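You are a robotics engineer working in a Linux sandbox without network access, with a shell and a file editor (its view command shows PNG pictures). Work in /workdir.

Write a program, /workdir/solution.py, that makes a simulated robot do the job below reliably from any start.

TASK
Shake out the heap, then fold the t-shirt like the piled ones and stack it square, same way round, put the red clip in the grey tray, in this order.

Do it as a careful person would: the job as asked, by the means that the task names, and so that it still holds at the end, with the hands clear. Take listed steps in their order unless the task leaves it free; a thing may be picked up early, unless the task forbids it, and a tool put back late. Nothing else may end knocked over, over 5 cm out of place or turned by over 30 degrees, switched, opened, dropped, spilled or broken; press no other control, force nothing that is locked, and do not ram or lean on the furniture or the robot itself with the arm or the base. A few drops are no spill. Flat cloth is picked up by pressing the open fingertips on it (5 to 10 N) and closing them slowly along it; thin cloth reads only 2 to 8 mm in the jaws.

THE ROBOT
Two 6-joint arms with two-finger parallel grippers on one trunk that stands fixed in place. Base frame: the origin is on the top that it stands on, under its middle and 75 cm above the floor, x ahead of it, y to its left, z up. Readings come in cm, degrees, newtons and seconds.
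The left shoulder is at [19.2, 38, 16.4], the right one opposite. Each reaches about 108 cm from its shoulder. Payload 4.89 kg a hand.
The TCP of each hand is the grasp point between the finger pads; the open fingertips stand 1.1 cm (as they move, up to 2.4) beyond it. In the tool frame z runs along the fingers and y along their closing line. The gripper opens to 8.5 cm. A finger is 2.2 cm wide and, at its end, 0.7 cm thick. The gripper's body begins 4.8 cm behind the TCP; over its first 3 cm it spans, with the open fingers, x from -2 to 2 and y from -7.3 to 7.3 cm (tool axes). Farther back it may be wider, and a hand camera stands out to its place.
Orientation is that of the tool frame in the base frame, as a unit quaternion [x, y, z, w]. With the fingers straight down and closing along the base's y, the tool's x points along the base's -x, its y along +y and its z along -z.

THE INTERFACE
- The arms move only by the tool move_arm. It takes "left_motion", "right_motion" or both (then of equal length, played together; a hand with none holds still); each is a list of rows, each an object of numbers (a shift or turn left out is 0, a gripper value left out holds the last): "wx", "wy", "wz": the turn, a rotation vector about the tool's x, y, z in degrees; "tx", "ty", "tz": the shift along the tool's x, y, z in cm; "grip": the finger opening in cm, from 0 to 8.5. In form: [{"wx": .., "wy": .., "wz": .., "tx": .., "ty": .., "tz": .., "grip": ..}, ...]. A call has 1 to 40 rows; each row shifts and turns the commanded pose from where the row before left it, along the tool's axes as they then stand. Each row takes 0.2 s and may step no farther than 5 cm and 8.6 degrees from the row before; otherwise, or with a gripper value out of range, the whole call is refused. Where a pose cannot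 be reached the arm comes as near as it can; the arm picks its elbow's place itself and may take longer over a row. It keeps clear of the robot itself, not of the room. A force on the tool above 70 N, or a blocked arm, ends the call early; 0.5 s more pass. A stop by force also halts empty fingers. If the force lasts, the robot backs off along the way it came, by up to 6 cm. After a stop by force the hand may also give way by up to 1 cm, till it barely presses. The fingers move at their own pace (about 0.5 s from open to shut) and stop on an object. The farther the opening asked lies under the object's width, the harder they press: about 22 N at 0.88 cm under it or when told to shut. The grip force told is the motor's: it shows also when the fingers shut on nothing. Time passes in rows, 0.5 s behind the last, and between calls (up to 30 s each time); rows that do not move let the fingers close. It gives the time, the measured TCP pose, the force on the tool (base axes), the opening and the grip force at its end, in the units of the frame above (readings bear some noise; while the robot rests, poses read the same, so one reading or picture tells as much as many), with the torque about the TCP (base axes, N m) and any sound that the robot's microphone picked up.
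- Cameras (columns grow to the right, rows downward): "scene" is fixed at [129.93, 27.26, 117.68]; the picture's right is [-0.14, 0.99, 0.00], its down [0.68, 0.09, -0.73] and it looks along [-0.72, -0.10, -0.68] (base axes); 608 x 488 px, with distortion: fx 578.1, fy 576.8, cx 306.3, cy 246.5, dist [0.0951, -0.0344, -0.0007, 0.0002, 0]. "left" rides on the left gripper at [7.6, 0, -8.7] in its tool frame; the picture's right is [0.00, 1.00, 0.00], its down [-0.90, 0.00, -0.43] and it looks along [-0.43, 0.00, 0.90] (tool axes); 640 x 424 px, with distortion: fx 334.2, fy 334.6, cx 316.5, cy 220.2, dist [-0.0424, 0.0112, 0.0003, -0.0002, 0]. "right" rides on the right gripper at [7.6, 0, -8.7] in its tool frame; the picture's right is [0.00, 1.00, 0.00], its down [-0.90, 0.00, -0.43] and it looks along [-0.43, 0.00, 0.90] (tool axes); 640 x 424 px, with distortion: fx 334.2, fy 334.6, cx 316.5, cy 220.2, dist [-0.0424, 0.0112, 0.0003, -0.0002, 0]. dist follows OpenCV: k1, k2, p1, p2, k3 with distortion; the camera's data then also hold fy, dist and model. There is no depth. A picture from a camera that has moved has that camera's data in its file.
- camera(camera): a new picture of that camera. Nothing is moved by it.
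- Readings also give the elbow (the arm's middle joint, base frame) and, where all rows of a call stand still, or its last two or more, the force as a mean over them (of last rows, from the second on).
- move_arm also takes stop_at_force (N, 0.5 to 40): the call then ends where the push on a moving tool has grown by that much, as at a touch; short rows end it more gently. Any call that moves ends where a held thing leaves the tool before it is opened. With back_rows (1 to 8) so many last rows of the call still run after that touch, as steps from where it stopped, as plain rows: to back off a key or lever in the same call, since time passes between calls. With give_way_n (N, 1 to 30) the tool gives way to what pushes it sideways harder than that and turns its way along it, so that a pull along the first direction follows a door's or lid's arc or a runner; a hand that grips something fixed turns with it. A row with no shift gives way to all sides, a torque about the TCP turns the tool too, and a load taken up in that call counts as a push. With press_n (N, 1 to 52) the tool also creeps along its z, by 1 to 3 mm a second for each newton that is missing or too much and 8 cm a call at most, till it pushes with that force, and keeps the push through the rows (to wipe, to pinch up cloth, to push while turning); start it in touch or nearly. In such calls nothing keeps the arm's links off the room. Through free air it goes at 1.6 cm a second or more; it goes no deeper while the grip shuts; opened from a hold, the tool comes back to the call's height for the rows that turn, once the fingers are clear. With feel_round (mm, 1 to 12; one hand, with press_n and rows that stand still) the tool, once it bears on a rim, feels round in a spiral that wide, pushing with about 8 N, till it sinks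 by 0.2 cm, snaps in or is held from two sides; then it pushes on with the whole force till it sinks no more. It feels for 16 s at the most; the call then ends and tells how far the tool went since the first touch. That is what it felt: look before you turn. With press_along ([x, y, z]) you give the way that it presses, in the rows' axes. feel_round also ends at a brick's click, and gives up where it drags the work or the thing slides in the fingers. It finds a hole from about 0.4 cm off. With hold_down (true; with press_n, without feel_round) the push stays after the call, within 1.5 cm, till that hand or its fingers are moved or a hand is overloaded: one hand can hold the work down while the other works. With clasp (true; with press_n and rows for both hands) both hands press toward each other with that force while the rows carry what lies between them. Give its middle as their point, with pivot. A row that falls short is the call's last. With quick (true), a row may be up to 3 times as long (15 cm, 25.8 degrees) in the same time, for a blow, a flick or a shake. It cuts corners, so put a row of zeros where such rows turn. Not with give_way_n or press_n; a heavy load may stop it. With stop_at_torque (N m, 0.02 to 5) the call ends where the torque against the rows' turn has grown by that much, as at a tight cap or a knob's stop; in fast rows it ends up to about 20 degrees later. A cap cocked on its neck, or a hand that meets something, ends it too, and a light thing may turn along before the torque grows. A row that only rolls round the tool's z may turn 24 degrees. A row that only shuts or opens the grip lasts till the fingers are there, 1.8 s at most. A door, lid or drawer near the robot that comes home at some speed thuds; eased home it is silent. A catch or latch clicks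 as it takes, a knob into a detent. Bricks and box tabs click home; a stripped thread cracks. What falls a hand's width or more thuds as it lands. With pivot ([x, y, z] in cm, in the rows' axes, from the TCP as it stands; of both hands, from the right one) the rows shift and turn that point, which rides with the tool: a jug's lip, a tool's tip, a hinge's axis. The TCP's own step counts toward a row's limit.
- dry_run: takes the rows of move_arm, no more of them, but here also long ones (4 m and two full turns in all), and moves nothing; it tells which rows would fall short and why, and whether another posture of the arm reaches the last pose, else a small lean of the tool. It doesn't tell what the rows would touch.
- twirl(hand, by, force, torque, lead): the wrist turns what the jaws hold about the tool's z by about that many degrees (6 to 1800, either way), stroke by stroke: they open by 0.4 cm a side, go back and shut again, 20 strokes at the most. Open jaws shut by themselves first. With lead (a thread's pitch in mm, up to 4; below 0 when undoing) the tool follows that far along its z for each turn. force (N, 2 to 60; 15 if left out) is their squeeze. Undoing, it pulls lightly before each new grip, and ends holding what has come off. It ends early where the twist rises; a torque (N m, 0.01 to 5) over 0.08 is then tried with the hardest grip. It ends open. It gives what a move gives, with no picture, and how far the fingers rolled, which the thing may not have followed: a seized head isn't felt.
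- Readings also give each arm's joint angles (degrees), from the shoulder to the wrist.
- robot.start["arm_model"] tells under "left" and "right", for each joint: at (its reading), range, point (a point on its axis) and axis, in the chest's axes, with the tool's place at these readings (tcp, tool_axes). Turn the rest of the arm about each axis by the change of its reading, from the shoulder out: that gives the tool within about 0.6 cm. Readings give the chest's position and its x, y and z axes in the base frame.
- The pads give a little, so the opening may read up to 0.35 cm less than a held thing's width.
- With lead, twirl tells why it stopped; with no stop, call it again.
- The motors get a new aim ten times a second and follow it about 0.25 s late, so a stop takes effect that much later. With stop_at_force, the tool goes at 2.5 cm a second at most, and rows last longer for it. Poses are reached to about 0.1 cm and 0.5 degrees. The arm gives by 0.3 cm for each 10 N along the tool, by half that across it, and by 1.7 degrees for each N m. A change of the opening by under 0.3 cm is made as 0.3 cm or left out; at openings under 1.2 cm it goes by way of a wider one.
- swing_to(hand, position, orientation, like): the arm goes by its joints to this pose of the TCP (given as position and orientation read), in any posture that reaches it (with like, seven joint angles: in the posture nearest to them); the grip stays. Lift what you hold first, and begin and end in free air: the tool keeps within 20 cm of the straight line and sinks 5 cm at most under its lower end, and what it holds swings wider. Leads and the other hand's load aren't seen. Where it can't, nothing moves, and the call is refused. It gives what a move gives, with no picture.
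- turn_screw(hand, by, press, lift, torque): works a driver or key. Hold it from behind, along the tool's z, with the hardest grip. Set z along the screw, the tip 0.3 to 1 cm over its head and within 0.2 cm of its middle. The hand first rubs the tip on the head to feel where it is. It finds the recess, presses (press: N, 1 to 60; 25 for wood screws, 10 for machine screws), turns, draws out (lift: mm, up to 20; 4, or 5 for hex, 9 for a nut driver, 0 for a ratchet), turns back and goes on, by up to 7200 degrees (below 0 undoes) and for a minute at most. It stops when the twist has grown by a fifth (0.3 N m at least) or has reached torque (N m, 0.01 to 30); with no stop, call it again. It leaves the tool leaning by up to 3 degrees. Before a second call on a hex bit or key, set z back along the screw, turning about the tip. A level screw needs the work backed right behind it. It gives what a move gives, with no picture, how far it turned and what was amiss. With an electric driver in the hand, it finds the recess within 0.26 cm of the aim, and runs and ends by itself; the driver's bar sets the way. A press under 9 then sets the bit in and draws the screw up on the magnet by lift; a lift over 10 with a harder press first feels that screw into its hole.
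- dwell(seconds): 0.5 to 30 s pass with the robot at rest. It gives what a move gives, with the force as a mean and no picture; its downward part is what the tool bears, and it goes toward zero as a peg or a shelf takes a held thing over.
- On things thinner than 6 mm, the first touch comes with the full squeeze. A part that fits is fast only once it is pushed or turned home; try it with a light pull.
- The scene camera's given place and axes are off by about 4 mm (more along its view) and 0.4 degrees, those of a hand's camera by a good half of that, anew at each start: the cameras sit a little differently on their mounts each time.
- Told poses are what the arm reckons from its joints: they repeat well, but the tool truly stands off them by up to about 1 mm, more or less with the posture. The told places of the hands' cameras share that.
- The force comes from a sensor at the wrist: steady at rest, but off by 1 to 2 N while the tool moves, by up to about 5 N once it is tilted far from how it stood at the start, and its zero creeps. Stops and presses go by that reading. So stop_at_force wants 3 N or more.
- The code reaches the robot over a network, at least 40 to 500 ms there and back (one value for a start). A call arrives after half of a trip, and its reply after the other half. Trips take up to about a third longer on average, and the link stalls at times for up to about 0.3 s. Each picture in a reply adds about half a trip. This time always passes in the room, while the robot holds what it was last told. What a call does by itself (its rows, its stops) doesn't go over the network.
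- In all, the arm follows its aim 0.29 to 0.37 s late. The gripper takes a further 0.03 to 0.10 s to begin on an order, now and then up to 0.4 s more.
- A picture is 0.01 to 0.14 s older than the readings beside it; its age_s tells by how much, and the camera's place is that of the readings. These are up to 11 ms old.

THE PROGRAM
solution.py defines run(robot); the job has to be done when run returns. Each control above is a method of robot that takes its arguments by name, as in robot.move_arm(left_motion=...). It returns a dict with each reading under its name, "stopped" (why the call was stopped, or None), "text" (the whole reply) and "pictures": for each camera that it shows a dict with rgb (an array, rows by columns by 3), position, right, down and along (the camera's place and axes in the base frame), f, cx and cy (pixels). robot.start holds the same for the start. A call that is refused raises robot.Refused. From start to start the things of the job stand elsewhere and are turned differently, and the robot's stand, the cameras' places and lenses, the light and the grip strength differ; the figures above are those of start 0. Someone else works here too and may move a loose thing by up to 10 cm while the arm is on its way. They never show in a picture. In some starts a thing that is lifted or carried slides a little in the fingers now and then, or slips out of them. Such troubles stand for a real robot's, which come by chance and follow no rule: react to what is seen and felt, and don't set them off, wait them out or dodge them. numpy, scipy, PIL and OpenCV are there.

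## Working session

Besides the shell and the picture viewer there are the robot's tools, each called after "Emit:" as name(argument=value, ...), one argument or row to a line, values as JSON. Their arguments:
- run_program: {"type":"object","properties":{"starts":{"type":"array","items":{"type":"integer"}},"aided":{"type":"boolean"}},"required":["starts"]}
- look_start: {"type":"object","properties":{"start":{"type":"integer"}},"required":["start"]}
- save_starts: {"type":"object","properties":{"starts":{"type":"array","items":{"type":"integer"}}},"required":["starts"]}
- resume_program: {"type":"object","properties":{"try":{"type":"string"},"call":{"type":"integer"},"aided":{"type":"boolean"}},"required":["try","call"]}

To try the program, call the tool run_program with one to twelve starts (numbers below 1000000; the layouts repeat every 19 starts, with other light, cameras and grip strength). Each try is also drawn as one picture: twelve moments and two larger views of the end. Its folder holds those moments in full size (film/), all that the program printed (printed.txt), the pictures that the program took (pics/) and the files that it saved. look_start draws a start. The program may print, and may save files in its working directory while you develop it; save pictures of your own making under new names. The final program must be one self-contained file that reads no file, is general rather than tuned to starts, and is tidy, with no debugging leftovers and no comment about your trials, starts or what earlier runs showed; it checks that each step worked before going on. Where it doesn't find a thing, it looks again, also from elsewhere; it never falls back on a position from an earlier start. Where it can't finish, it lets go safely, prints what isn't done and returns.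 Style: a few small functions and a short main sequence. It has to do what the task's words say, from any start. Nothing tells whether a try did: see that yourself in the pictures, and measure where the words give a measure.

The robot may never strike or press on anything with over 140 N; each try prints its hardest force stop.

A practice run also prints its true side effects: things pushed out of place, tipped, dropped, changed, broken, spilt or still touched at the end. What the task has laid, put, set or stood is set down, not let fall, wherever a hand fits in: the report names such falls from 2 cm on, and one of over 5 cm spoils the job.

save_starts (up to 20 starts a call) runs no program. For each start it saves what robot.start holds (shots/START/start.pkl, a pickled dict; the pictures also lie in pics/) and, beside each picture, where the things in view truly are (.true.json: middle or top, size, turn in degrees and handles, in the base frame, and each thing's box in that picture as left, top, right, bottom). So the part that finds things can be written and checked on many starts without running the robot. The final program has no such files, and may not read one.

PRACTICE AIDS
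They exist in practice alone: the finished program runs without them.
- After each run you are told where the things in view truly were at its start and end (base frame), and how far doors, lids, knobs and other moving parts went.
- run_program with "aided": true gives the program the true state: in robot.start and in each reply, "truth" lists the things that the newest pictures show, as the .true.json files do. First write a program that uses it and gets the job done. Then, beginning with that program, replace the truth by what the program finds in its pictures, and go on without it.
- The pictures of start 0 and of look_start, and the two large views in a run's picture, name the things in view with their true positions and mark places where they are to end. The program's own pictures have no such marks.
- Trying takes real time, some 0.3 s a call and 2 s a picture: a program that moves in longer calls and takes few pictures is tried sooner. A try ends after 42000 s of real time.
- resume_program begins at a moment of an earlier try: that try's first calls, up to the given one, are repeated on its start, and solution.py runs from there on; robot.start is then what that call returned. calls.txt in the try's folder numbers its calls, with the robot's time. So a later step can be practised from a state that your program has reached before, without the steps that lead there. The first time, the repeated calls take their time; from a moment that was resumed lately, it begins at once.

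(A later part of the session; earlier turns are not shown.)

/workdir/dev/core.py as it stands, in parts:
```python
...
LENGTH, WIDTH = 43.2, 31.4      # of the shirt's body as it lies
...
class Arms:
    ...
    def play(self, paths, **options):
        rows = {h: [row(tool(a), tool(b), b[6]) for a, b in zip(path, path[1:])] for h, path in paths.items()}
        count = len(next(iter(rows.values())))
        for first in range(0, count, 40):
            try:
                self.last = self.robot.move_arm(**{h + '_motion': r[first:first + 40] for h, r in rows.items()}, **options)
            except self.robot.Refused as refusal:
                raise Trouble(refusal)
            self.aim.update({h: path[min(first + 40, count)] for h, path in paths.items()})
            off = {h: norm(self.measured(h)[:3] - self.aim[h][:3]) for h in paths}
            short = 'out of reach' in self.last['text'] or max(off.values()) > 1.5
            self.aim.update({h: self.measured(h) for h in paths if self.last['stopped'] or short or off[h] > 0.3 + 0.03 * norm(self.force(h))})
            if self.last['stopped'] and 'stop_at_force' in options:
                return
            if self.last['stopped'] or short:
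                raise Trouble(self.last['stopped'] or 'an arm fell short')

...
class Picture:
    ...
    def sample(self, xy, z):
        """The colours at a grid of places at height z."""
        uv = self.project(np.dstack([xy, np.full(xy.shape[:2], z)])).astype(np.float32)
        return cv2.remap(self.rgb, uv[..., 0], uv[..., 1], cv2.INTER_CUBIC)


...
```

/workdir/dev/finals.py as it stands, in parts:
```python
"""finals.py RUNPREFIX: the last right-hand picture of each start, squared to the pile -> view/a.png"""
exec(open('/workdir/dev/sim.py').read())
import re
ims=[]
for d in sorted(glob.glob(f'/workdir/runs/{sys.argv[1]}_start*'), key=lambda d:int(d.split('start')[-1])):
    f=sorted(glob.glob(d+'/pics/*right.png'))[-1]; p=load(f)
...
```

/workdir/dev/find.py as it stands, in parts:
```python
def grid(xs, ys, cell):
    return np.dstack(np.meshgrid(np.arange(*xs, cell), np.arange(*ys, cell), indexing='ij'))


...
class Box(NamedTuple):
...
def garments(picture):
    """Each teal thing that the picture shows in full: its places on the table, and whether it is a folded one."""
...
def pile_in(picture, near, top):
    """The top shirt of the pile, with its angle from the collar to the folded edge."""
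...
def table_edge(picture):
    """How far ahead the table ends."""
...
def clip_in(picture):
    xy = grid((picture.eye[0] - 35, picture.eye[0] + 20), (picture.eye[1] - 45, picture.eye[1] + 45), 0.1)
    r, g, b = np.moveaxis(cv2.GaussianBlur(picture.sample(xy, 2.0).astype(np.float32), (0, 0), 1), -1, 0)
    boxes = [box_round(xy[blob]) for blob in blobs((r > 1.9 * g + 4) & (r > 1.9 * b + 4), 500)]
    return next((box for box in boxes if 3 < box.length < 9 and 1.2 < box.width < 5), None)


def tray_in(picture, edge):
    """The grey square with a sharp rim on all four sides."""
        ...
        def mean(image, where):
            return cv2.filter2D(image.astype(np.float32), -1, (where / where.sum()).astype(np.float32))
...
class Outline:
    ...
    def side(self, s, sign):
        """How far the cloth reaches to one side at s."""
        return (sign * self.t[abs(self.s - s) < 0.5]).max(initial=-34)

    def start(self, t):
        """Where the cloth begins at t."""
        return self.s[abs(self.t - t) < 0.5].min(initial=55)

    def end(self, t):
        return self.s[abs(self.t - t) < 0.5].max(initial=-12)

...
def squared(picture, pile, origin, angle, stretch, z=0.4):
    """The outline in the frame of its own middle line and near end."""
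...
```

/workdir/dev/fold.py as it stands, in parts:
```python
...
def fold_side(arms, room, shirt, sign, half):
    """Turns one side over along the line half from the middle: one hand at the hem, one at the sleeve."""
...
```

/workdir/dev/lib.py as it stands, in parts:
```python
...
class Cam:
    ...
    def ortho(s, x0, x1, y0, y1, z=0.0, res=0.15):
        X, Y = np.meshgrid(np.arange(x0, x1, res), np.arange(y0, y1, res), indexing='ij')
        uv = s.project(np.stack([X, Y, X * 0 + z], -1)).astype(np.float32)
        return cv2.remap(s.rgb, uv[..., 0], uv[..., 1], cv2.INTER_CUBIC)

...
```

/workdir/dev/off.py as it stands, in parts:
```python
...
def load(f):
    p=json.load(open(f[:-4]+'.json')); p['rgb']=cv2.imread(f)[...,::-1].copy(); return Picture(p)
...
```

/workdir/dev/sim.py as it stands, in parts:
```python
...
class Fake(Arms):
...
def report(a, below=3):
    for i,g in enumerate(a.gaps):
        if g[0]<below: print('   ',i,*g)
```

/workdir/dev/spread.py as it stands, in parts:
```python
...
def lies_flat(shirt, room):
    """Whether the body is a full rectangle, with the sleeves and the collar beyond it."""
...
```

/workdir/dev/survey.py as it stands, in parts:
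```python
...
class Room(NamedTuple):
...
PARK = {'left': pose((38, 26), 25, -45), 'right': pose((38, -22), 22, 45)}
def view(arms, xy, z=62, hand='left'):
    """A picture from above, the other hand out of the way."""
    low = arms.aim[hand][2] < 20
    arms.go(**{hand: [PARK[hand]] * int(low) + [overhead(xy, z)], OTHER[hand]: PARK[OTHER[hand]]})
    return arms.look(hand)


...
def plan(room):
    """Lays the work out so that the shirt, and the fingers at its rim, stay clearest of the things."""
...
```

View /workdir/view/a.png

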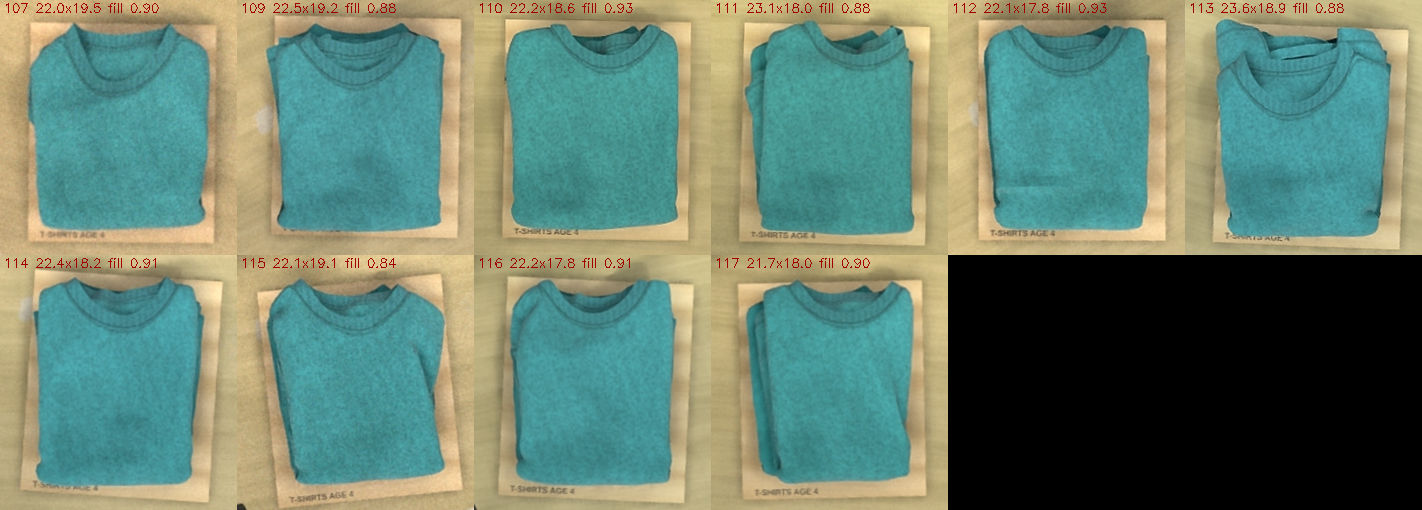

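```bash
cd /workdir/dev; cat sim.py; cat tops.py; cat orth.py; cat crop.py; ls ../runs/050_start108/pics | head -20; cat ../runs/050_start108/pics/00[3-4]*.json | head -60
```

```text
"""offline: run motion code against a fake robot, report the smallest gaps of each call"""
import sys; sys.path.insert(0,'/workdir/dev')
import coll
exec(open('/workdir/dev/off.py').read())
use('find.py','survey.py','grip.py','spread.py','fold.py','clip.py','main.py')
class Fake(Arms):
    def __init__(s, **aim): s.aim=dict(aim); s.gaps=[]; s.w={h:0.3 for h in HANDS}; s.last={'stopped':None}
    def width(s,h): return s.w[h]
    def force(s,h): return np.zeros(3)
    def play(s, paths, **o):
        n=len(next(iter(paths.values()))); worst=(99,'')
        for i in range(1,n):
            for h in paths: s.aim[h]=paths[h][i]
            g=coll.check(False, **s.aim)
            if g[0]<worst[0]: worst=(g[0],f'row {i}/{n-1} '+g[1].split('  ')[0]+f" L{s.aim['left'][:6].round().astype(int).tolist()} R{s.aim['right'][:6].round().astype(int).tolist()}".replace(', ',','))
        s.gaps.append(worst)
class Shape(Outline):
    def __init__(s, origin, angle, cuff=31, reach=23):
        s.origin,s.angle=np.array(origin,float),angle
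        st=grid((0,43.2),(-26,26),0.2).reshape(-1,2); S,T=st.T
        m=(abs(T)<15.8)|((abs(T)<reach)&(abs(S-cuff)<3.5)); s.s,s.t=S[m],T[m]; s.area=m.sum()*.04
def report(a, below=3):
    for i,g in enumerate(a.gaps):
        if g[0]<below: print('   ',i,*g)
"""tops.py RUN...: overhead pictures of the shirt (after the heap), as file names"""
import sys, json, glob
for run in sys.argv[1:]:
    fs = []
    for f in sorted(glob.glob(f'runs/{run}/pics/*left.png')):
        p = json.load(open(f[:-4] + '.json'))
        if p['position'][2] > 60 and p['position'][1] < 20 and p['along'][2] < -0.95: fs.append(f)
    print(*fs)
import sys, json, os; sys.path.insert(0,'/workdir/dev')
from lib_old import *
def load(f):
    p = json.load(open(f[:-4] + '.json')); p['rgb'] = cv2.imread(f)[..., ::-1].copy(); return Cam(p)
if __name__ == '__main__':
    # orth.py cols x0 x1 y0 y1 res z files...
    cols = int(sys.argv[1]); x0, x1, y0, y1, res, z = map(float, sys.argv[2:8]); ims = []
    for f in sys.argv[8:]:
        im = load(f).ortho(x0, x1, y0, y1, z, res)[..., ::-1].astype(float)
        im = np.clip(im * 190 / np.percentile(im[..., 1], 90), 0, 255).astype(np.uint8).copy()
        for g in range(int(np.ceil(x0 / 5)) * 5, int(x1), 5):
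            cv2.putText(im, str(g), (0, int((g - x0) / res) + 4), 0, 0.35, (255, 255, 255), 1)
            for k in range(int(np.ceil(y0 / 5)) * 5, int(y1), 5): cv2.circle(im, (int((k - y0) / res), int((g - x0) / res)), 1, (255, 255, 255), -1)
        for k in range(int(np.ceil(y0 / 10)) * 10, int(y1), 10): cv2.putText(im, str(k), (int((k - y0) / res) - 6, im.shape[0] - 3), 0, 0.35, (255, 255, 255), 1)
        cv2.putText(im, f.split('/')[1] + ' ' + os.path.basename(f)[:-4], (20, 12), 0, 0.4, (0, 255, 255), 1); ims.append(im)
    while len(ims) % cols: ims.append(ims[0] * 0)
    cv2.imwrite('/workdir/view/a.png', np.vstack([np.hstack(ims[i:i + cols]) for i in range(0, len(ims), cols)]))
import sys, json, os, cv2, numpy as np
sys.path.insert(0,'/workdir/dev'); from orth import load
# crop.py cols width x0 x1 y0 y1 z1 files : crops of scene pictures round a box -> view/b.png
cols, w = int(sys.argv[1]), int(sys.argv[2]); x0, x1, y0, y1, z1 = map(float, sys.argv[3:8]); ims = []
for f in sys.argv[8:]:
    c = load(f); uv = c.project([(x, y, z) for x in (x0, x1) for y in (y0, y1) for z in (0, z1)])
    a = np.maximum(uv.min(0), 0).astype(int); b = uv.max(0).astype(int)
    im = c.rgb[a[1]:b[1], a[0]:b[0], ::-1].astype(float); im = np.clip(im * 200 / np.percentile(im[..., 1], 90), 0, 255).astype(np.uint8)
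    im = cv2.resize(im, (w, int(w * im.shape[0] / im.shape[1])), interpolation=cv2.INTER_CUBIC)
    cv2.putText(im, f.split('/')[1].split('_')[-1] + ' ' + os.path.basename(f)[:3], (3, 14), 0, 0.45, (0, 255, 255), 1); ims.append(im)
h = max(i.shape[0] for i in ims); ims = [cv2.copyMakeBorder(i, 0, h - i.shape[0], 0, 0, 0) for i in ims]
while len(ims) % cols: ims.append(ims[0] * 0)
cv2.imwrite('/workdir/view/b.png', np.vstack([np.hstack(ims[i:i + cols]) for i in range(0, len(ims), cols)]))
000_left.json
000_left.png
000_right.json
000_right.png
000_scene.json
000_scene.png
004_left.json
004_left.png
006_right.json
006_right.png
013_right.json
013_right.png
016_left.json
016_left.png
018_left.json
018_left.png
026_right.json
026_right.png
028_right.json
028_right.png
{"position": [38.11, 32.0, 62.06], "right": [-0.0029, 1.0, 0.0006], "down": [1.0, 0.0029, -0.0035], "along": [-0.0035, 0.0006, -1.0], "f": 334.2, "cx": 316.5, "cy": 220.2, "fy": 334.6, "dist": [-0.0424, 0.0112, 0.0003, -0.0002, 0], "model": "radial", "age_s": 0.05}
```

```bash
cd /workdir; cat > dev/lays.py <<'E'
"""lays.py RUN...: every overhead picture of the left hand (z>50) as a small map -> view/a.png"""
import sys, json, glob, os, cv2, numpy as np
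sys.path.insert(0,'/workdir/dev'); from orth import load
ims=[]; cols=8
for run in sys.argv[1:]:
    for f in sorted(glob.glob(f'/workdir/runs/{run}/pics/*left.png'))[2:]:
        p=json.load(open(f[:-4]+'.json'))
        if p['position'][2]>60 and p['along'][2]<-0.95:
            im=load(f).ortho(0,60,-20,48,0.5,0.33)[...,::-1].astype(float); im=np.clip(im*190/np.percentile(im[...,1],90),0,255).astype(np.uint8).copy()
            cv2.putText(im,run.split('start')[-1]+' '+os.path.basename(f)[:3]+f" y{p['position'][1]:.0f}",(3,12),0,0.42,(0,255,255),1); ims.append(im)
while len(ims)%cols: ims.append(ims[0]*0)
cv2.imwrite('/workdir/view/a.png',np.vstack([np.hstack(ims[i:i+cols]) for i in range(0,len(ims),cols)]))
E
python3 dev/lays.py 050_start108; cp view/a.png view/b.png; python3 dev/lays.py 050_start118
```

```text
(no output)
```

View /workdir/view/b.png

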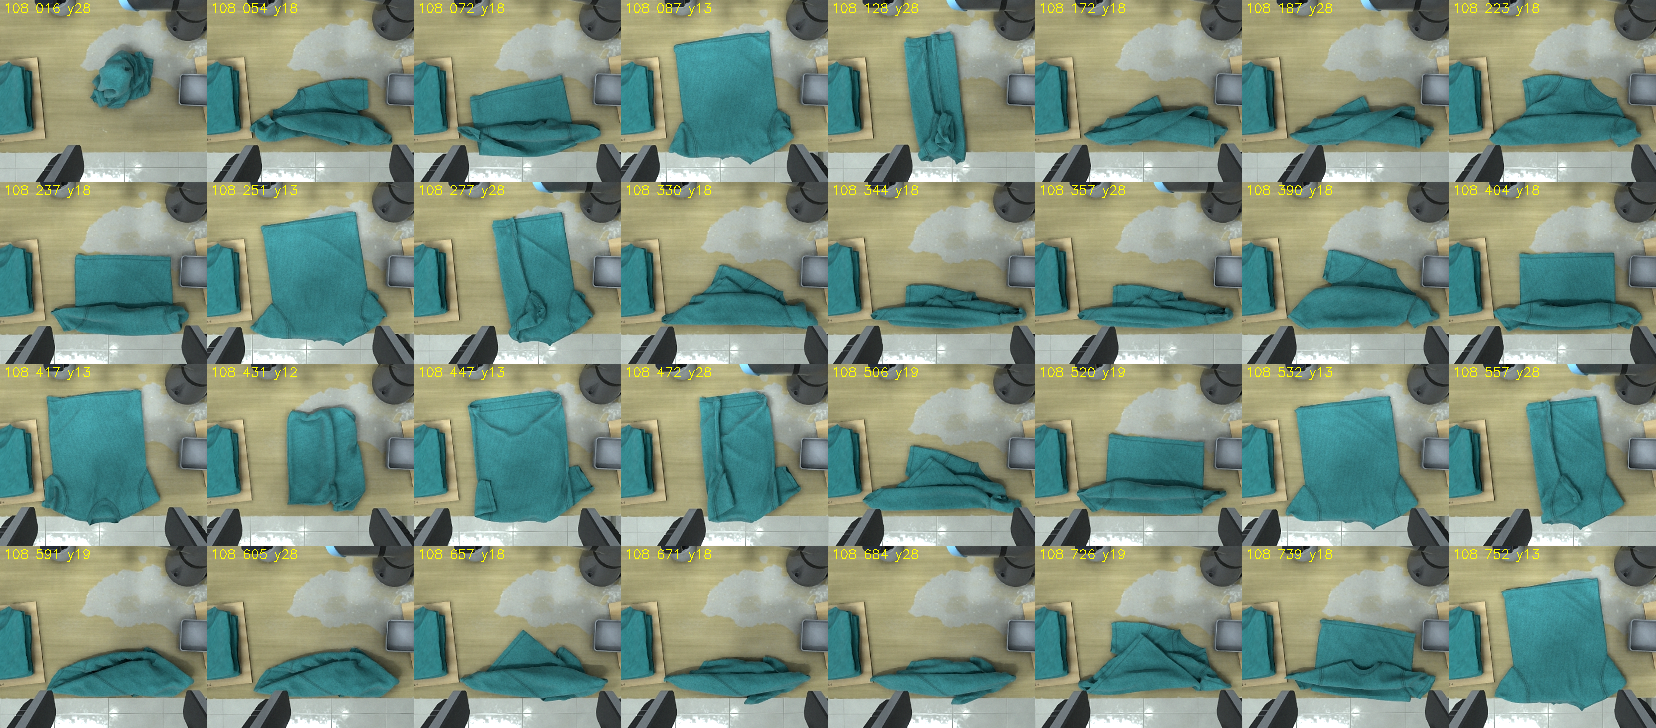

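View /workdir/view/a.png

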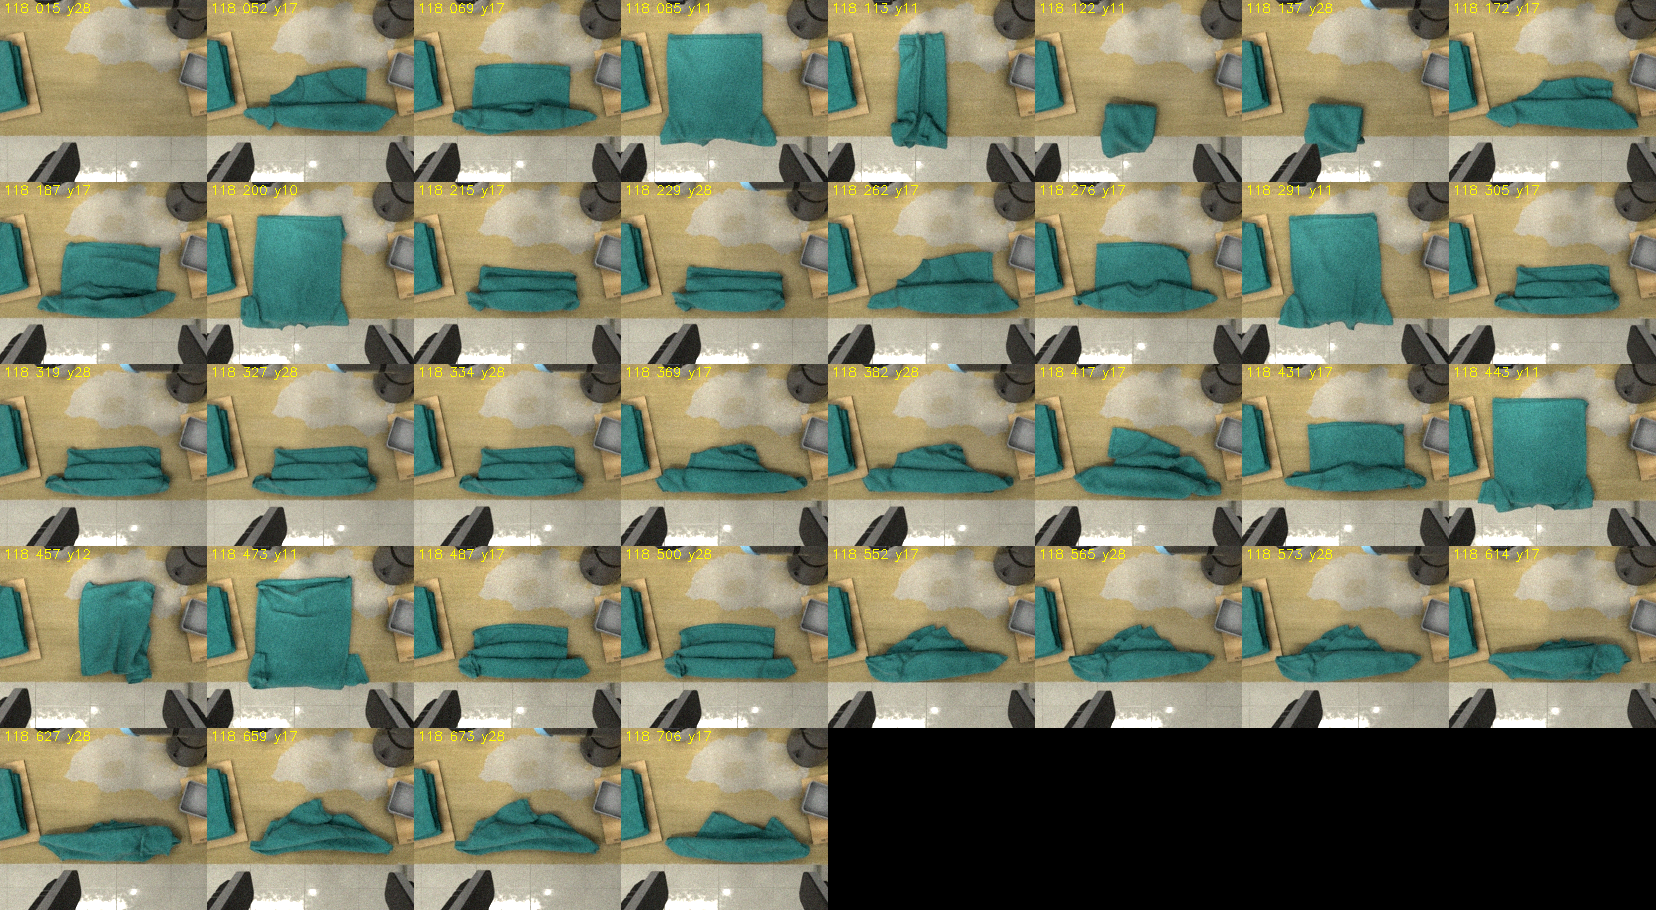

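```bash
cd /workdir/dev; cat off.py coll.py kin.py; cat t1.py; awk '$1>=78 && $1<=122' ../runs/050_start108/calls.txt | tr '\n' ';' | sed 's/move_arm/m/g; s/ s / /g'; echo; awk '$1>=236 && $1<=268' ../runs/050_start108/calls.txt | tr '\n' ';' | sed 's/move_arm/m/g; s/ s / /g'; ls ../runs/050_start108/pics/*.png | xargs -n1 basename | tr '\n' ' ' | cut -c1-900
```

```text
import json, glob, sys, time
notes=[]
def say(*a): notes.append(' '.join(map(str,a)))
def use(*parts):
    for p in ('core.py',)+parts: exec(open('/workdir/dev/'+p).read(), globals())
def load(f):
    p=json.load(open(f[:-4]+'.json')); p['rgb']=cv2.imread(f)[...,::-1].copy(); return Picture(p)
def pics(run, cam): return sorted(glob.glob(f'/workdir/runs/{run}/pics/*{cam}.png'))
import sys; sys.path.insert(0, '/workdir/dev')
from core import *
M = np.diag([1., -1, 1])
def links(hand, q):
    p, R = tool(q); A = R.as_matrix()
    if hand == 'left': p = M @ p; A = M @ A @ M
    z = A[:, 2]; w2 = p - 24.2 * z; base = np.array([6, -42, 16.4]); d = w2 - base; r = np.hypot(*d[:2])
    if r < 13.3: return None
    q1 = np.arctan2(d[1], d[0]) - np.arcsin(13.3 / r)
    u = np.array([np.cos(q1), np.sin(q1), 0]); n = np.array([-u[1], u[0], 0]); up = np.array([0, 0, 1.])
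    a5 = np.cross(z, n); a5 /= np.linalg.norm(a5); w1 = w2 - 10 * a5 - 13.3 * n
    f, h = (w1 - base) @ u, (w1 - base)[2]; D = np.hypot(f, h)
    if D > 81.3 or D < 11.8: return None
    el = np.arctan2(h, f) + np.arccos((42.5**2 + D * D - 39.2**2) / (85 * D))
    e = base + 42.5 * (np.cos(el) * u + np.sin(el) * up); x, y = A[:, 0], A[:, 1]
    x0 = -a5; q6 = np.degrees(np.arctan2(np.cross(x0, x) @ z, x0 @ x))
    L = dict(base=(base - 10 * up, base + 2 * up, 6.5), shoulder=(base, base + 14 * n, 6.2), upper=(base + 13.8 * n, e + 13.8 * n, 5.2), elbow=(e + 14 * n, e, 6.0), fore=(e + 0.7 * n, w1 + 0.7 * n, 4.0),
             w1=(w1, w1 + 13.3 * n, 4.0), w2=(w1 + 13.3 * n - 2 * a5, w2, 4.0), w3=(w2 - 2 * z, p - 10 * z, 4.0), bar=(p - 6 * z - 5 * y, p - 6 * z + 5 * y, 2.3), fing=(p - 5 * z, p + 1 * z, 1.5), cam=(p - 10 * z + 4 * x, p - 9.5 * z + 8 * x, 2.5))
    if hand == 'left': L = {k: (M @ a, M @ b, r) for k, (a, b, r) in L.items()}
    return L, round(q6), round(D), round(np.degrees(q1))
T = np.linspace(0, 1, 15)[:, None]
def gap(a, b):
    P = a[0] + T * (a[1] - a[0]); d = b[1] - b[0]; t = np.clip((P - b[0]) @ d / (d @ d), 0, 1)
    return np.linalg.norm(P - b[0] - t[:, None] * d, axis=1).min() - a[2] - b[2]
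POLE = dict(pole=(np.zeros(3), np.array([0, 0, 150.]), 2.0), foot=(np.array([0, 0, 0.]), np.array([0, 0, 2.]), 5.0))
def check(auto=True, **qs):
    out = []; Ls = {}; info = []
    for h, q in qs.items():
        if auto: q = leaned(h, q, lean_needed(h, q))
        r = links(h, q)
        if r is None: return -99, h + ' unreachable'
        L = Ls[h] = r[0]; info.append(f'{h[0]}: q1={r[3]} q6={r[1]} D={r[2]} room={elbow_room(h, q):.0f}')
        out += [(gap(L[a], b), f'{h[0]}.{a}-{k}') for a in L if a != 'base' for k, b in POLE.items()]
        out += [(gap(L[a], L[b]), f'{h[0]}.{a}-{b}') for a in ('w2', 'w3', 'bar', 'fing', 'cam') for b in ('base', 'shoulder', 'upper')]
        out += [(gap(L[a], L['fore']), f'{h[0]}.{a}-fore') for a in ('bar', 'cam', 'fing')]
    if len(Ls) == 2: out += [(gap(a, b), f'l.{i}-r.{j}') for i, a in Ls['left'].items() for j, b in Ls['right'].items()]
    g, w = min(out); return round(g, 1), w + '  ' + ' '.join(info)
def tcp(p, yaw, lean=(0, 0)):
    q = pose(p, p[2], yaw, lean); q[:3] += rotation(q).apply([0, 0, TIP]); return q
if __name__ == '__main__':
    print('limit', check(False, left=tcp((17.1, 20, 12.3), -180, (-26, 0)), right=tcp((39.3, 20.2, 13.3), 0, (0, 5))))
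    print('limit', check(False, left=tcp((17.1, 20, 12.3), -180, (-26, 0)), right=tcp((39.3, 20.2, 13.3), 0)))
    for p, yaw, l, d, res in (((11, 24), 0, 28, 180, '2.4'), ((14, 24), 0, 22, 180, '1.1'), ((14, 28), 0, 28, 180, '3.1'), ((11, 28), -45, 26, 135, '0.4'), ((11, 24), -45, 20, 135, 'ok'), ((14, 31), -45, 26, 135, 'ok'), ((11, 28), -180, 36, 180, 'j6'), ((11, 28), 135, 26, 135, 'ok')):
        print(res, check(False, left=touching(p, 0.1, yaw, l * unit(d), 4)))
    for p, yaw, res in (((10, 0), 0, '1.0'), ((10, 5), 0, 'ok'), ((10, -4), 0, 'ok'), ((13, 0), 0, 'ok')): print(res, check(False, right=touching(p, 0.1, yaw, (0, 0), 4)))
    for c, yaw, res in (((49, 8, 2.6), 0, 'ok'), ((28, 8, 20), 0, 'ok'), ((18, -30, 7), 0, 'no'), ((44, -30, 28), 0, 'ok'), ((19, -33, 7), 20, 'no'), ((38, -24, 28), 20, 'ok'), ((17, -9, 7), -30, 'ok'), ((38, -22, 28), -30, 'ok')):
        print(res, c, check(False, **{h: tcp(np.array(c) + np.r_[SIDE[h] * 7.3 * unit(90 + yaw), 0], yaw - 90 * SIDE[h]) for h in HANDS}))
import numpy as np
from scipy.spatial.transform import Rotation as Rot
M = np.diag([1., -1, 1])
def ik(hand, p, R):
    """returns joints (q1,q2,q3,q4,q5,q6 as read) and landmark points, for the posture family of the start"""
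    p = np.array(p, float); A = R.as_matrix()
    if hand == 'left': p = M @ p; A = M @ A @ M
    z = A[:, 2]; w2 = p - 24.2 * z; base = np.array([6, -42, 16.4])
    d = w2 - base; r = np.hypot(*d[:2])
    if r < 13.3: return None
    q1 = np.arctan2(d[1], d[0]) - np.arcsin(13.3 / r)
    u = np.array([np.cos(q1), np.sin(q1), 0]); n = np.array([-u[1], u[0], 0]); up = np.array([0, 0, 1.])
    q5 = np.arccos(np.clip(z @ n, -1, 1))
    a5 = np.cross(z, n); a5 /= np.linalg.norm(a5)   # from wrist 1 toward wrist 2
    w1 = w2 - 10 * a5 - 13.3 * n
    f, h = (w1 - base) @ u, (w1 - base)[2]; D = np.hypot(f, h)
    if D > 81.6 or D < 11.8: return None
    el = np.arctan2(h, f) + np.arccos((42.5**2 + D * D - 39.2**2) / (85 * D))
    q2 = np.pi / 2 - el; q3 = np.pi - np.arccos((42.5**2 + 39.2**2 - D * D) / (2 * 42.5 * 39.2))
    e = base + 42.5 * (np.cos(el) * u + np.sin(el) * up)
    pitch5 = np.arctan2(-a5[2], a5 @ u)
    q4 = q2 + q3 - pitch5
    x0 = -a5; q6 = np.arctan2(np.cross(x0, A[:, 0]) @ z, x0 @ A[:, 0])
    back = min((e + s * n)[0] for s in (-4, 18)) - 6.2 * abs(u[0])
    pts = dict(elbow=e, w1=w1, w2=w2)
    if hand == 'left': pts = {k: M @ v for k, v in pts.items()}
    return np.degrees([q1, q2, q3, q4, q5, q6]).round(0), round(back, 1), {k: v.round(0) for k, v in pts.items()}
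exec(open('sim.py').read()); exec(open('truth030.py').read())
def show(name,a):
    bad=[(float(g[0]),)+tuple(g[1].split()[1:]) for g in a.gaps if g[0]<2.5]; a.gaps=[]
    if bad: print('   ',name,bad)
rooms=[]
for s in range(19):
    T={}
    for f in glob.glob(f'../shots/{s}/pics/*.true.json'):
        for t in json.load(open(f))['things']:
            if t['name']!='folded teal t-shirt' or t['centre'][2]>3: T[t['name']]=t
    p=PILE.get(s+19) or (*T['folded teal t-shirt']['centre'][:2],T['folded teal t-shirt']['yaw'])
    B=lambda n:Box(np.array(T[n]['centre'][:2]),T[n]['yaw'],*T[n]['size'][:2])
    room=plan(Room(45 if s==4 else 50,Box(np.array(p[:2]),p[2]-90,21.9,17.8,4.6),[B('clip tray'),B('red clip')])); rooms.append(room)
    0 and print(s,room.lane.middle,room.lane.angle,room.middle,room.gap([room.lane.place(30.5,t) for t in (-20,20)]).round(1))
shows_front=lambda p,s:0
for s in (4,5,13,14):
    room=rooms[s]; y=room.lane.middle[1]; a=Fake(**PARK); print('layout',s); a.look=lambda c:None
    sh=Shape(room.lane.middle,room.lane.angle,31,24); squared=lambda p,pile,o,ang,st,z=0: Shape(o,ang); Outline=lambda p,pile,o,ang: Shape(np.array(o)+(0,1.3),ang); cornered=lambda p,pile,o:o
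    a.aim=pair(np.array([38,y]),48,0,22,inward=25); lay_forward(a,room,21,True); a.aim=pair(np.array([38,y]),48,0,22,inward=25); lay_forward(a,room,21,False); show('fwd',a)
    take_hem(a,room,Shape((17,room.middle),0)); show('takefwd',a)
    lay_by_hem(a,room,14.3); show('hem',a)
    front_is_up(a,room,sh); show('face',a)
    h=take_hem(a,room,sh); show('take',a)
    turn_round(a,room,h); show('turn',a)
    view(a,(38,y)); take_sleeves(a,room,sh); show('sleeves',a)
    view(a,(38,y)); fold_side(a,room,sh,-1,9); show('right',a); fold_side(a,room,sh,1,9); show('left',a)
    view(a,(38,y)); show('view',a); fold_half(a,sh,21); show('half',a); view(a,(38,y)); show('view',a)
78 166.1 m;79 169.4 m;80 172.1 m;81 173.0 m;82 174.3 m;83 176.2 m;84 178.3 m;85 179.2 m;86 181.1 m;87 182.3 m;88 183.4 m;89 186.1 m;90 189.4 m;91 191.9 m;92 192.0 camera;93 193.7 m;94 199.3 m;95 200.8 m;96 201.7 m;97 203.2 m;98 205.9 m;99 208.3 m;100 208.4 camera;101 210.0 m;102 210.1 camera;103 213.2 m;104 214.5 m;105 215.8 m;106 217.7 m;107 219.2 m;108 225.5 m;109 226.5 m;110 226.6 camera;111 228.6 m;112 228.6 camera;113 230.6 m;114 230.7 camera;115 233.2 m;116 234.5 m;117 237.3 m;118 237.4 camera;119 239.4 m;120 239.4 camera;121 241.4 m;122 241.5 camera;
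236 477.6 camera;237 480.1 m;238 481.4 m;239 482.7 m;240 484.6 m;241 486.1 m;242 492.1 m;243 493.2 m;244 493.3 camera;245 495.3 m;246 495.4 camera;247 497.3 m;248 497.4 camera;249 499.7 m;250 501.0 m;251 503.8 m;252 503.9 camera;253 505.9 m;254 505.9 camera;255 507.9 m;256 508.0 camera;257 511.3 m;258 513.4 m;259 516.3 m;260 519.2 m;261 519.3 camera;262 521.2 m;263 521.3 camera;264 523.2 m;265 523.3 camera;266 526.5 m;267 529.7 m;268 531.8 m;000_left.png 000_right.png 000_scene.png 004_left.png 006_right.png 013_right.png 016_left.png 018_left.png 026_right.png 028_right.png 031_right.png 038_left.png 040_left.png 042_left.png 054_left.png 072_left.png 087_left.png 090_left.png 119_right.png 128_left.png 130_left.png 140_right.png 142_right.png 144_right.png 149_right.png 151_right.png 153_right.png 159_left.png 161_left.png 163_left.png 172_left.png 178_right.png 187_left.png 189_left.png 198_right.png 200_right.png 202_right.png 208_left.png 210_left.png 212_left.png 223_left.png 237_left.png 251_left.png 253_left.png 268_right.png 277_left.png 279_left.png 287_right.png 289_right.png 292_right.png 296_right.png 298_right.png 300_right.png 305_left.png 307_left.png 309_left.png 315_right.png 317_right.png 319_right.png 330_left.png 344_left.png 349_right.png 357_left.png 359_left.png 368_right.png 370_right.png 372_right.p
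```

```bash
cd /workdir/dev; cat > t12.py <<'E'
exec(open('sim.py').read())
R='/workdir/runs/050_start108/pics/'
p=load(R+'004_left.png'); edge=table_edge(p); things=[tray_in(p,edge),clip_in(p)]
pile=pile_in(load(R+'013_right.png'),(32,-18),4.6); room=plan(Room(edge,pile,things)); print(room)
for n in ('087','251','447','532','752'):
    sh=squared(load(R+n+'_left.png'),pile,room.lane.middle,room.lane.angle,(3,20)); print(n,sh.origin.round(1),round(sh.angle,1),lies_flat(sh,room))
    a=Fake(**PARK); a.look=lambda c:None
    fold_side(a,room,sh,-1,pile.width/2); report(a,2.5); a.gaps=[]; print(' left')
    fold_side(a,room,sh,1,pile.width/2); view(a,(38,13)); report(a,2.5)
E
python3 t12.py; awk '$1>=70 && $1<=92' ../runs/050_start108/calls.txt | tr '\n' ';' | sed 's/move_arm/m/g; s/ s / /g'; echo;  awk '$1>=200 && $1<=232' ../runs/050_start108/calls.txt | tr '\n' ';' | sed 's/move_arm/m/g; s/ s / /g'
```

```text
Room(edge=50.20000000000023, pile=Box(middle=array([ 33.08235751, -18.46957736]), angle=np.float64(6.8369536830818145), length=np.float64(21.653268045725277), width=np.float64(17.52623881132191), top=4.6), others=[Box(middle=array([30.  , 44.25]), angle=72, length=10.0, width=10.0, top=0.0), Box(middle=array([38.06000519, 54.75000381]), angle=26.56505012512207, length=5.590173244476318, width=3.0857760906219482, top=0.0)], lane=Box(middle=array([12.4, 13. ]), angle=7, length=0, width=0, top=0.0), middle=np.float64(18.5))
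087 [12.2 12.9] 7.0 True
    6 2.2 row 5/5 l.shoulder-r.bar L[42,20,10,7,-11,-26] R[14,14,10,20,-14,-13]
 left
    6 1.8 row 5/5 l.w3-r.w2 L[14,12,10,-20,-44,23] R[42,14,10,7,-17,22]
251 [12.2 13.4] 8.9 True
    6 0.7 row 5/6 l.shoulder-r.bar L[41,24,8,9,-11,-26] R[14,14,8,20,-13,-17]
 left
    6 1.3 row 5/5 l.w3-r.w2 L[14,13,10,-20,-44,24] R[42,16,10,9,-18,21]
447 [10.4 13.1] 7.0 True
    6 1.6 row 5/5 l.shoulder-r.bar L[38,17,10,7,-10,-25] R[12,14,10,20,-14,-13]
 left
    6 2.1 row 5/5 l.w3-r.w2 L[13,13,10,-20,-44,24] R[41,14,10,7,-17,22]
532 [12.4 13.2] 7.4 True
    6 2.0 row 5/5 l.shoulder-r.bar L[42,21,10,7,-11,-26] R[14,14,10,20,-14,-13]
 left
    6 1.3 row 5/5 l.w3-r.w2 L[15,13,10,-20,-44,24] R[42,15,10,7,-17,22]
752 [12.2 13.2] 8.2 True
    6 1.2 row 5/6 l.shoulder-r.bar L[41,23,8,8,-11,-26] R[14,14,8,20,-13,-17]
 left
    6 1.3 row 5/5 l.w3-r.w2 L[14,13,10,-20,-44,24] R[42,15,10,8,-17,22]
70 151.7 m;71 154.3 m;72 155.2 m;73 156.5 m;74 158.4 m;75 160.7 m;76 162.4 m;77 164.5 m;78 166.1 m;79 169.4 m;80 172.1 m;81 173.0 m;82 174.3 m;83 176.2 m;84 178.3 m;85 179.2 m;86 181.1 m;87 182.3 m;88 183.4 m;89 186.1 m;90 189.4 m;91 191.9 m;92 192.0 camera;
200 400.2 m;201 401.5 m;202 404.0 m;203 406.1 m;204 408.1 m;205 410.9 m;206 416.2 m;207 417.9 m;208 419.4 m;209 423.9 m;210 424.0 camera;211 430.2 m;212 430.3 camera;213 433.8 m;214 437.9 m;215 440.6 m;216 441.5 m;217 442.8 m;218 444.7 m;219 447.1 m;220 448.5 m;221 449.6 m;222 451.1 m;223 454.2 m;224 457.1 m;225 459.5 m;226 459.6 camera;227 461.4 m;228 467.0 m;229 468.5 m;230 469.4 m;231 470.9 m;232 473.5 m;
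```

```bash
cd /workdir/dev; cat > bundles.py <<'E'
"""bundles.py RUNPREFIX: flat shirt, strip, bundle and stack of the last attempt of each start -> view/a.png"""
exec(open('/workdir/dev/sim.py').read())
cols=[]
for d in sorted(glob.glob(f'/workdir/runs/{sys.argv[1]}_start*'), key=lambda d:int(d.split('start')[-1])):
    if 'Not done: the shirt' in open(d+'/printed.txt').read(): continue
    fs=sorted(glob.glob(d+'/pics/*t.png')); last=max(i for i,f in enumerate(fs) if 'right' in f)
    tops=[f for f in fs[:last] if 'left' in f and load(f).eye[2]>60][-3:]; ims=[]
    for f,(x0,z) in zip(tops,((6,0.4),(6,0.8),(28,1.2))):
        p=load(f); im=p.sample(grid((x0,60),(p.eye[1]-(26 if z<0.5 else 26)+2,p.eye[1]+28),0.3),z)[...,::-1].astype(float); im=np.clip(im*190/np.percentile(im[...,1],90),0,255).astype(np.uint8).copy()
        im=cv2.resize(im,(172,im.shape[0])); cv2.putText(im,d.split('start')[-1]+' '+f.split('/')[-1][:3],(3,12),0,0.42,(0,255,255),1); ims.append(im)
    cols.append(np.vstack(ims))
h=max(c.shape[0] for c in cols); cv2.imwrite('/workdir/view/a.png',np.hstack([cv2.copyMakeBorder(c,0,h-c.shape[0],0,0,0) for c in cols]))
E
python3 bundles.py 050
```

```text
(no output)
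```

View /workdir/view/a.png

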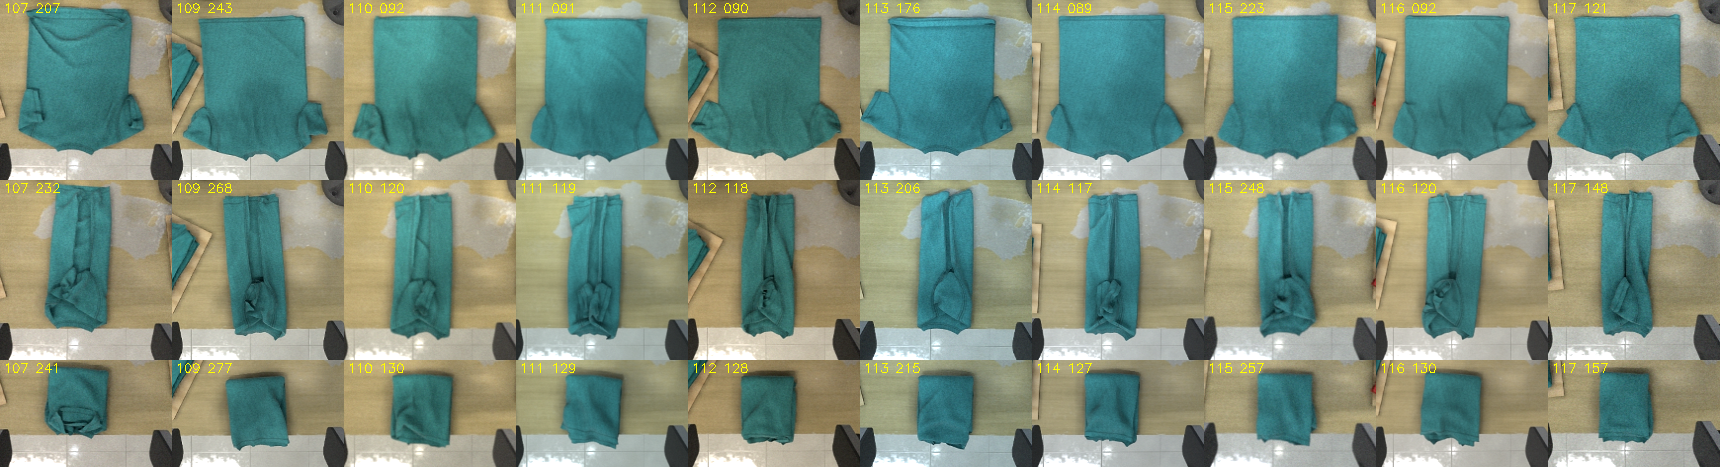

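```bash
cd /workdir/dev; cat > t13.py <<'E'
exec(open('sim.py').read())
import os
far=Box(np.array([200.,200]),0,1,1,4.6); rows=[]
for d in sorted(glob.glob('/workdir/runs/050_start*')+glob.glob('/workdir/runs/047_start*'), key=lambda d:int(d.split('start')[-1])):
    fs=sorted(glob.glob(d+'/pics/*left.png')); edge=table_edge(load(fs[1])); prev=None
    fr=sorted(glob.glob(d+'/pics/*right.png'))
    near=next((xy.mean(0) for xy,fo in garments(load(fr[1])) if fo),None); pile=next(q for q in (pile_in(load(f),near,4.6) for f in fr[2:5]) if q)
    for f in fs[2:]:
        p=load(f)
        if p.eye[2]<60 or p.eye[1]>14: continue
        try: sh=squared(p,pile,(11.5,p.eye[1]),3,(3,20))
        except Exception as e: continue
        if sh.area>1150:
            sides=np.array([[sh.side(s,g) for g in (1,-1)] for s in range(2,34,2)])-WIDTH/2
            ends=[sh.start(t) for t in (-13.5,-7,0,7,13.5)]
            print(d.split('start')[-1],os.path.basename(f)[:3],'edge %.0f o %.1f a %.0f'%(edge,sh.origin[0],sh.angle),'smax %.1f'%sh.s.max(),'sh',np.round([sh.end(t) for t in (-15,-12,12,15)],1),'area %.0f'%sh.area,'sides %.1f %.1f ends %.1f'%(sides.min(),sides[:10].max(),np.ptp(ends)), 'T' if prev is not None and abs(prev.eye[1]-12)<0.2 and prev.eye[2]>60 else '')
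        prev=p
E
python3 t13.py; cd ..; python3 dev/orth.py 4 6 60 -18 40 0.14 0.4 runs/050_start107/pics/207_left.png runs/050_start113/pics/176_left.png runs/050_start108/pics/447_left.png runs/050_start118/pics/473_left.png $(python3 dev/tops.py 050_start107 | tr ' ' '\n' | grep -B1 207_ | head -1)  $(python3 dev/tops.py 050_start113 | tr ' ' '\n' | grep -B1 176_ | head -1) runs/050_start108/pics/431_left.png runs/050_start118/pics/457_left.png
```

```text
95 089 edge 51 o 10.7 a 0 smax 43.2 sh [39.8 41.  40.  38.6] area 1378 sides -0.3 0.3 ends 0.6 
96 089 edge 51 o 10.7 a -0 smax 43.2 sh [39.8 40.8 40.2 38.8] area 1364 sides -0.1 0.3 ends 0.4 
97 091 edge 51 o 11.3 a -1 smax 42.0 sh [38.  39.6 39.2 37.8] area 1295 sides -0.9 -0.1 ends 0.2 
98 090 edge 50 o 10.7 a 1 smax 42.6 sh [38.8 40.  39.8 38.4] area 1360 sides -0.5 -0.1 ends 0.8 
99 481 edge 45 o 11.1 a 1 smax 36.6 sh [34.6 34.6 36.4 36.6] area 1180 sides -0.7 -0.1 ends 0.2 
100 091 edge 50 o 10.5 a -0 smax 43.0 sh [39.4 40.4 40.2 38.8] area 1374 sides -0.3 0.1 ends 0.2 
101 137 edge 50 o 10.9 a -1 smax 41.6 sh [38.  39.2 40.6 39.6] area 1349 sides -0.5 0.1 ends 0.2 
101 170 edge 50 o 9.3 a 1 smax 43.6 sh [38.6 40.2 39.8 38.2] area 1335 sides -1.7 -0.1 ends 1.2 T
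101 310 edge 50 o 10.9 a 0 smax 43.0 sh [39.  40.  39.8 38.6] area 1347 sides -0.3 -0.1 ends 0.2 
102 089 edge 50 o 10.7 a 3 smax 43.2 sh [39.  39.6 40.2 39.2] area 1332 sides -0.5 0.1 ends 1.0 
103 087 edge 50 o 10.9 a 1 smax 43.0 sh [39.4 40.4 40.4 39.2] area 1407 sides -0.1 0.1 ends 0.4 
104 072 edge 50 o 11.1 a 2 smax 42.8 sh [39.  39.6 40.  38.8] area 1325 sides -0.5 -0.1 ends 0.6 
105 087 edge 50 o 11.1 a 0 smax 42.4 sh [38.4 40.2 40.2 39. ] area 1381 sides -0.3 0.3 ends 0.4 
106 089 edge 51 o 11.5 a 4 smax 42.4 sh [39.  39.8 38.8 37.6] area 1363 sides -0.3 0.1 ends 0.0 
107 177 edge 51 o 11.3 a 0 smax 41.6 sh [37.6 39.  38.  36.6] area 1291 sides -0.7 -0.1 ends 0.2 
107 207 edge 51 o 8.5 a -3 smax 43.2 sh [38.4 39.4 39.8 38.4] area 1318 sides -0.9 0.5 ends 1.2 T
108 087 edge 50 o 12.1 a 7 smax 42.4 sh [38.2 38.2 40.  38.8] area 1312 sides -0.3 0.1 ends 1.0 
108 251 edge 50 o 12.1 a 9 smax 42.6 sh [37.4 37.8 40.4 39. ] area 1345 sides -0.3 -0.1 ends 0.4 
108 417 edge 50 o 9.4 a 4 smax 43.2 sh [38.2 39.8 40.2 39. ] area 1329 sides -0.5 -0.1 ends 0.8 
108 447 edge 50 o 10.3 a 7 smax 42.4 sh [39.4 40.4 40.  38.2] area 1330 sides -0.7 -0.1 ends 0.8 
108 532 edge 50 o 12.3 a 7 smax 42.8 sh [37.6 37.8 40.4 39.4] area 1334 sides -0.3 0.1 ends 0.2 
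108 752 edge 50 o 12.1 a 8 smax 42.8 sh [37.8 38.  40.6 39.4] area 1334 sides -0.3 0.3 ends 0.4 
109 243 edge 51 o 11.3 a 3 smax 43.0 sh [38.6 39.6 40.4 38.8] area 1361 sides -0.5 0.1 ends 0.8 
110 092 edge 51 o 10.9 a 0 smax 42.8 sh [39.  40.4 40.  38.6] area 1348 sides -0.7 -0.1 ends 0.6 
111 091 edge 51 o 11.7 a -1 smax 42.2 sh [38.8 39.8 39.4 38.2] area 1290 sides -0.9 -0.3 ends 0.8 
112 090 edge 50 o 11.5 a -0 smax 42.0 sh [38.2 39.4 39.4 37.8] area 1343 sides -0.7 -0.1 ends 0.4 
113 146 edge 51 o 11.3 a -1 smax 41.8 sh [39.8 40.6 39.2 38. ] area 1405 sides -0.3 0.3 ends 0.4 
113 176 edge 51 o 11.2 a -1 smax 41.0 sh [36.  37.4 38.2 37. ] area 1354 sides -0.1 0.7 ends 0.6 T
114 089 edge 51 o 10.7 a -0 smax 43.4 sh [39.6 40.6 40.8 39.4] area 1394 sides 0.1 0.3 ends 0.4 
115 223 edge 50 o 10.9 a -1 smax 42.2 sh [39.  40.2 38.6 37.6] area 1350 sides -0.3 0.1 ends 0.8 
116 092 edge 50 o 10.7 a -1 smax 42.8 sh [39.  40.4 40.  38.6] area 1354 sides -0.7 0.1 ends 0.4 
117 121 edge 50 o 11.1 a 0 smax 42.4 sh [38.8 40.  39.2 38. ] area 1359 sides -0.1 0.1 ends 0.6 
118 473 edge 45 o 11.0 a -3 smax 36.4 sh [36.4 36.2 35.4 34. ] area 1164 sides -0.7 0.3 ends 2.2 T
```

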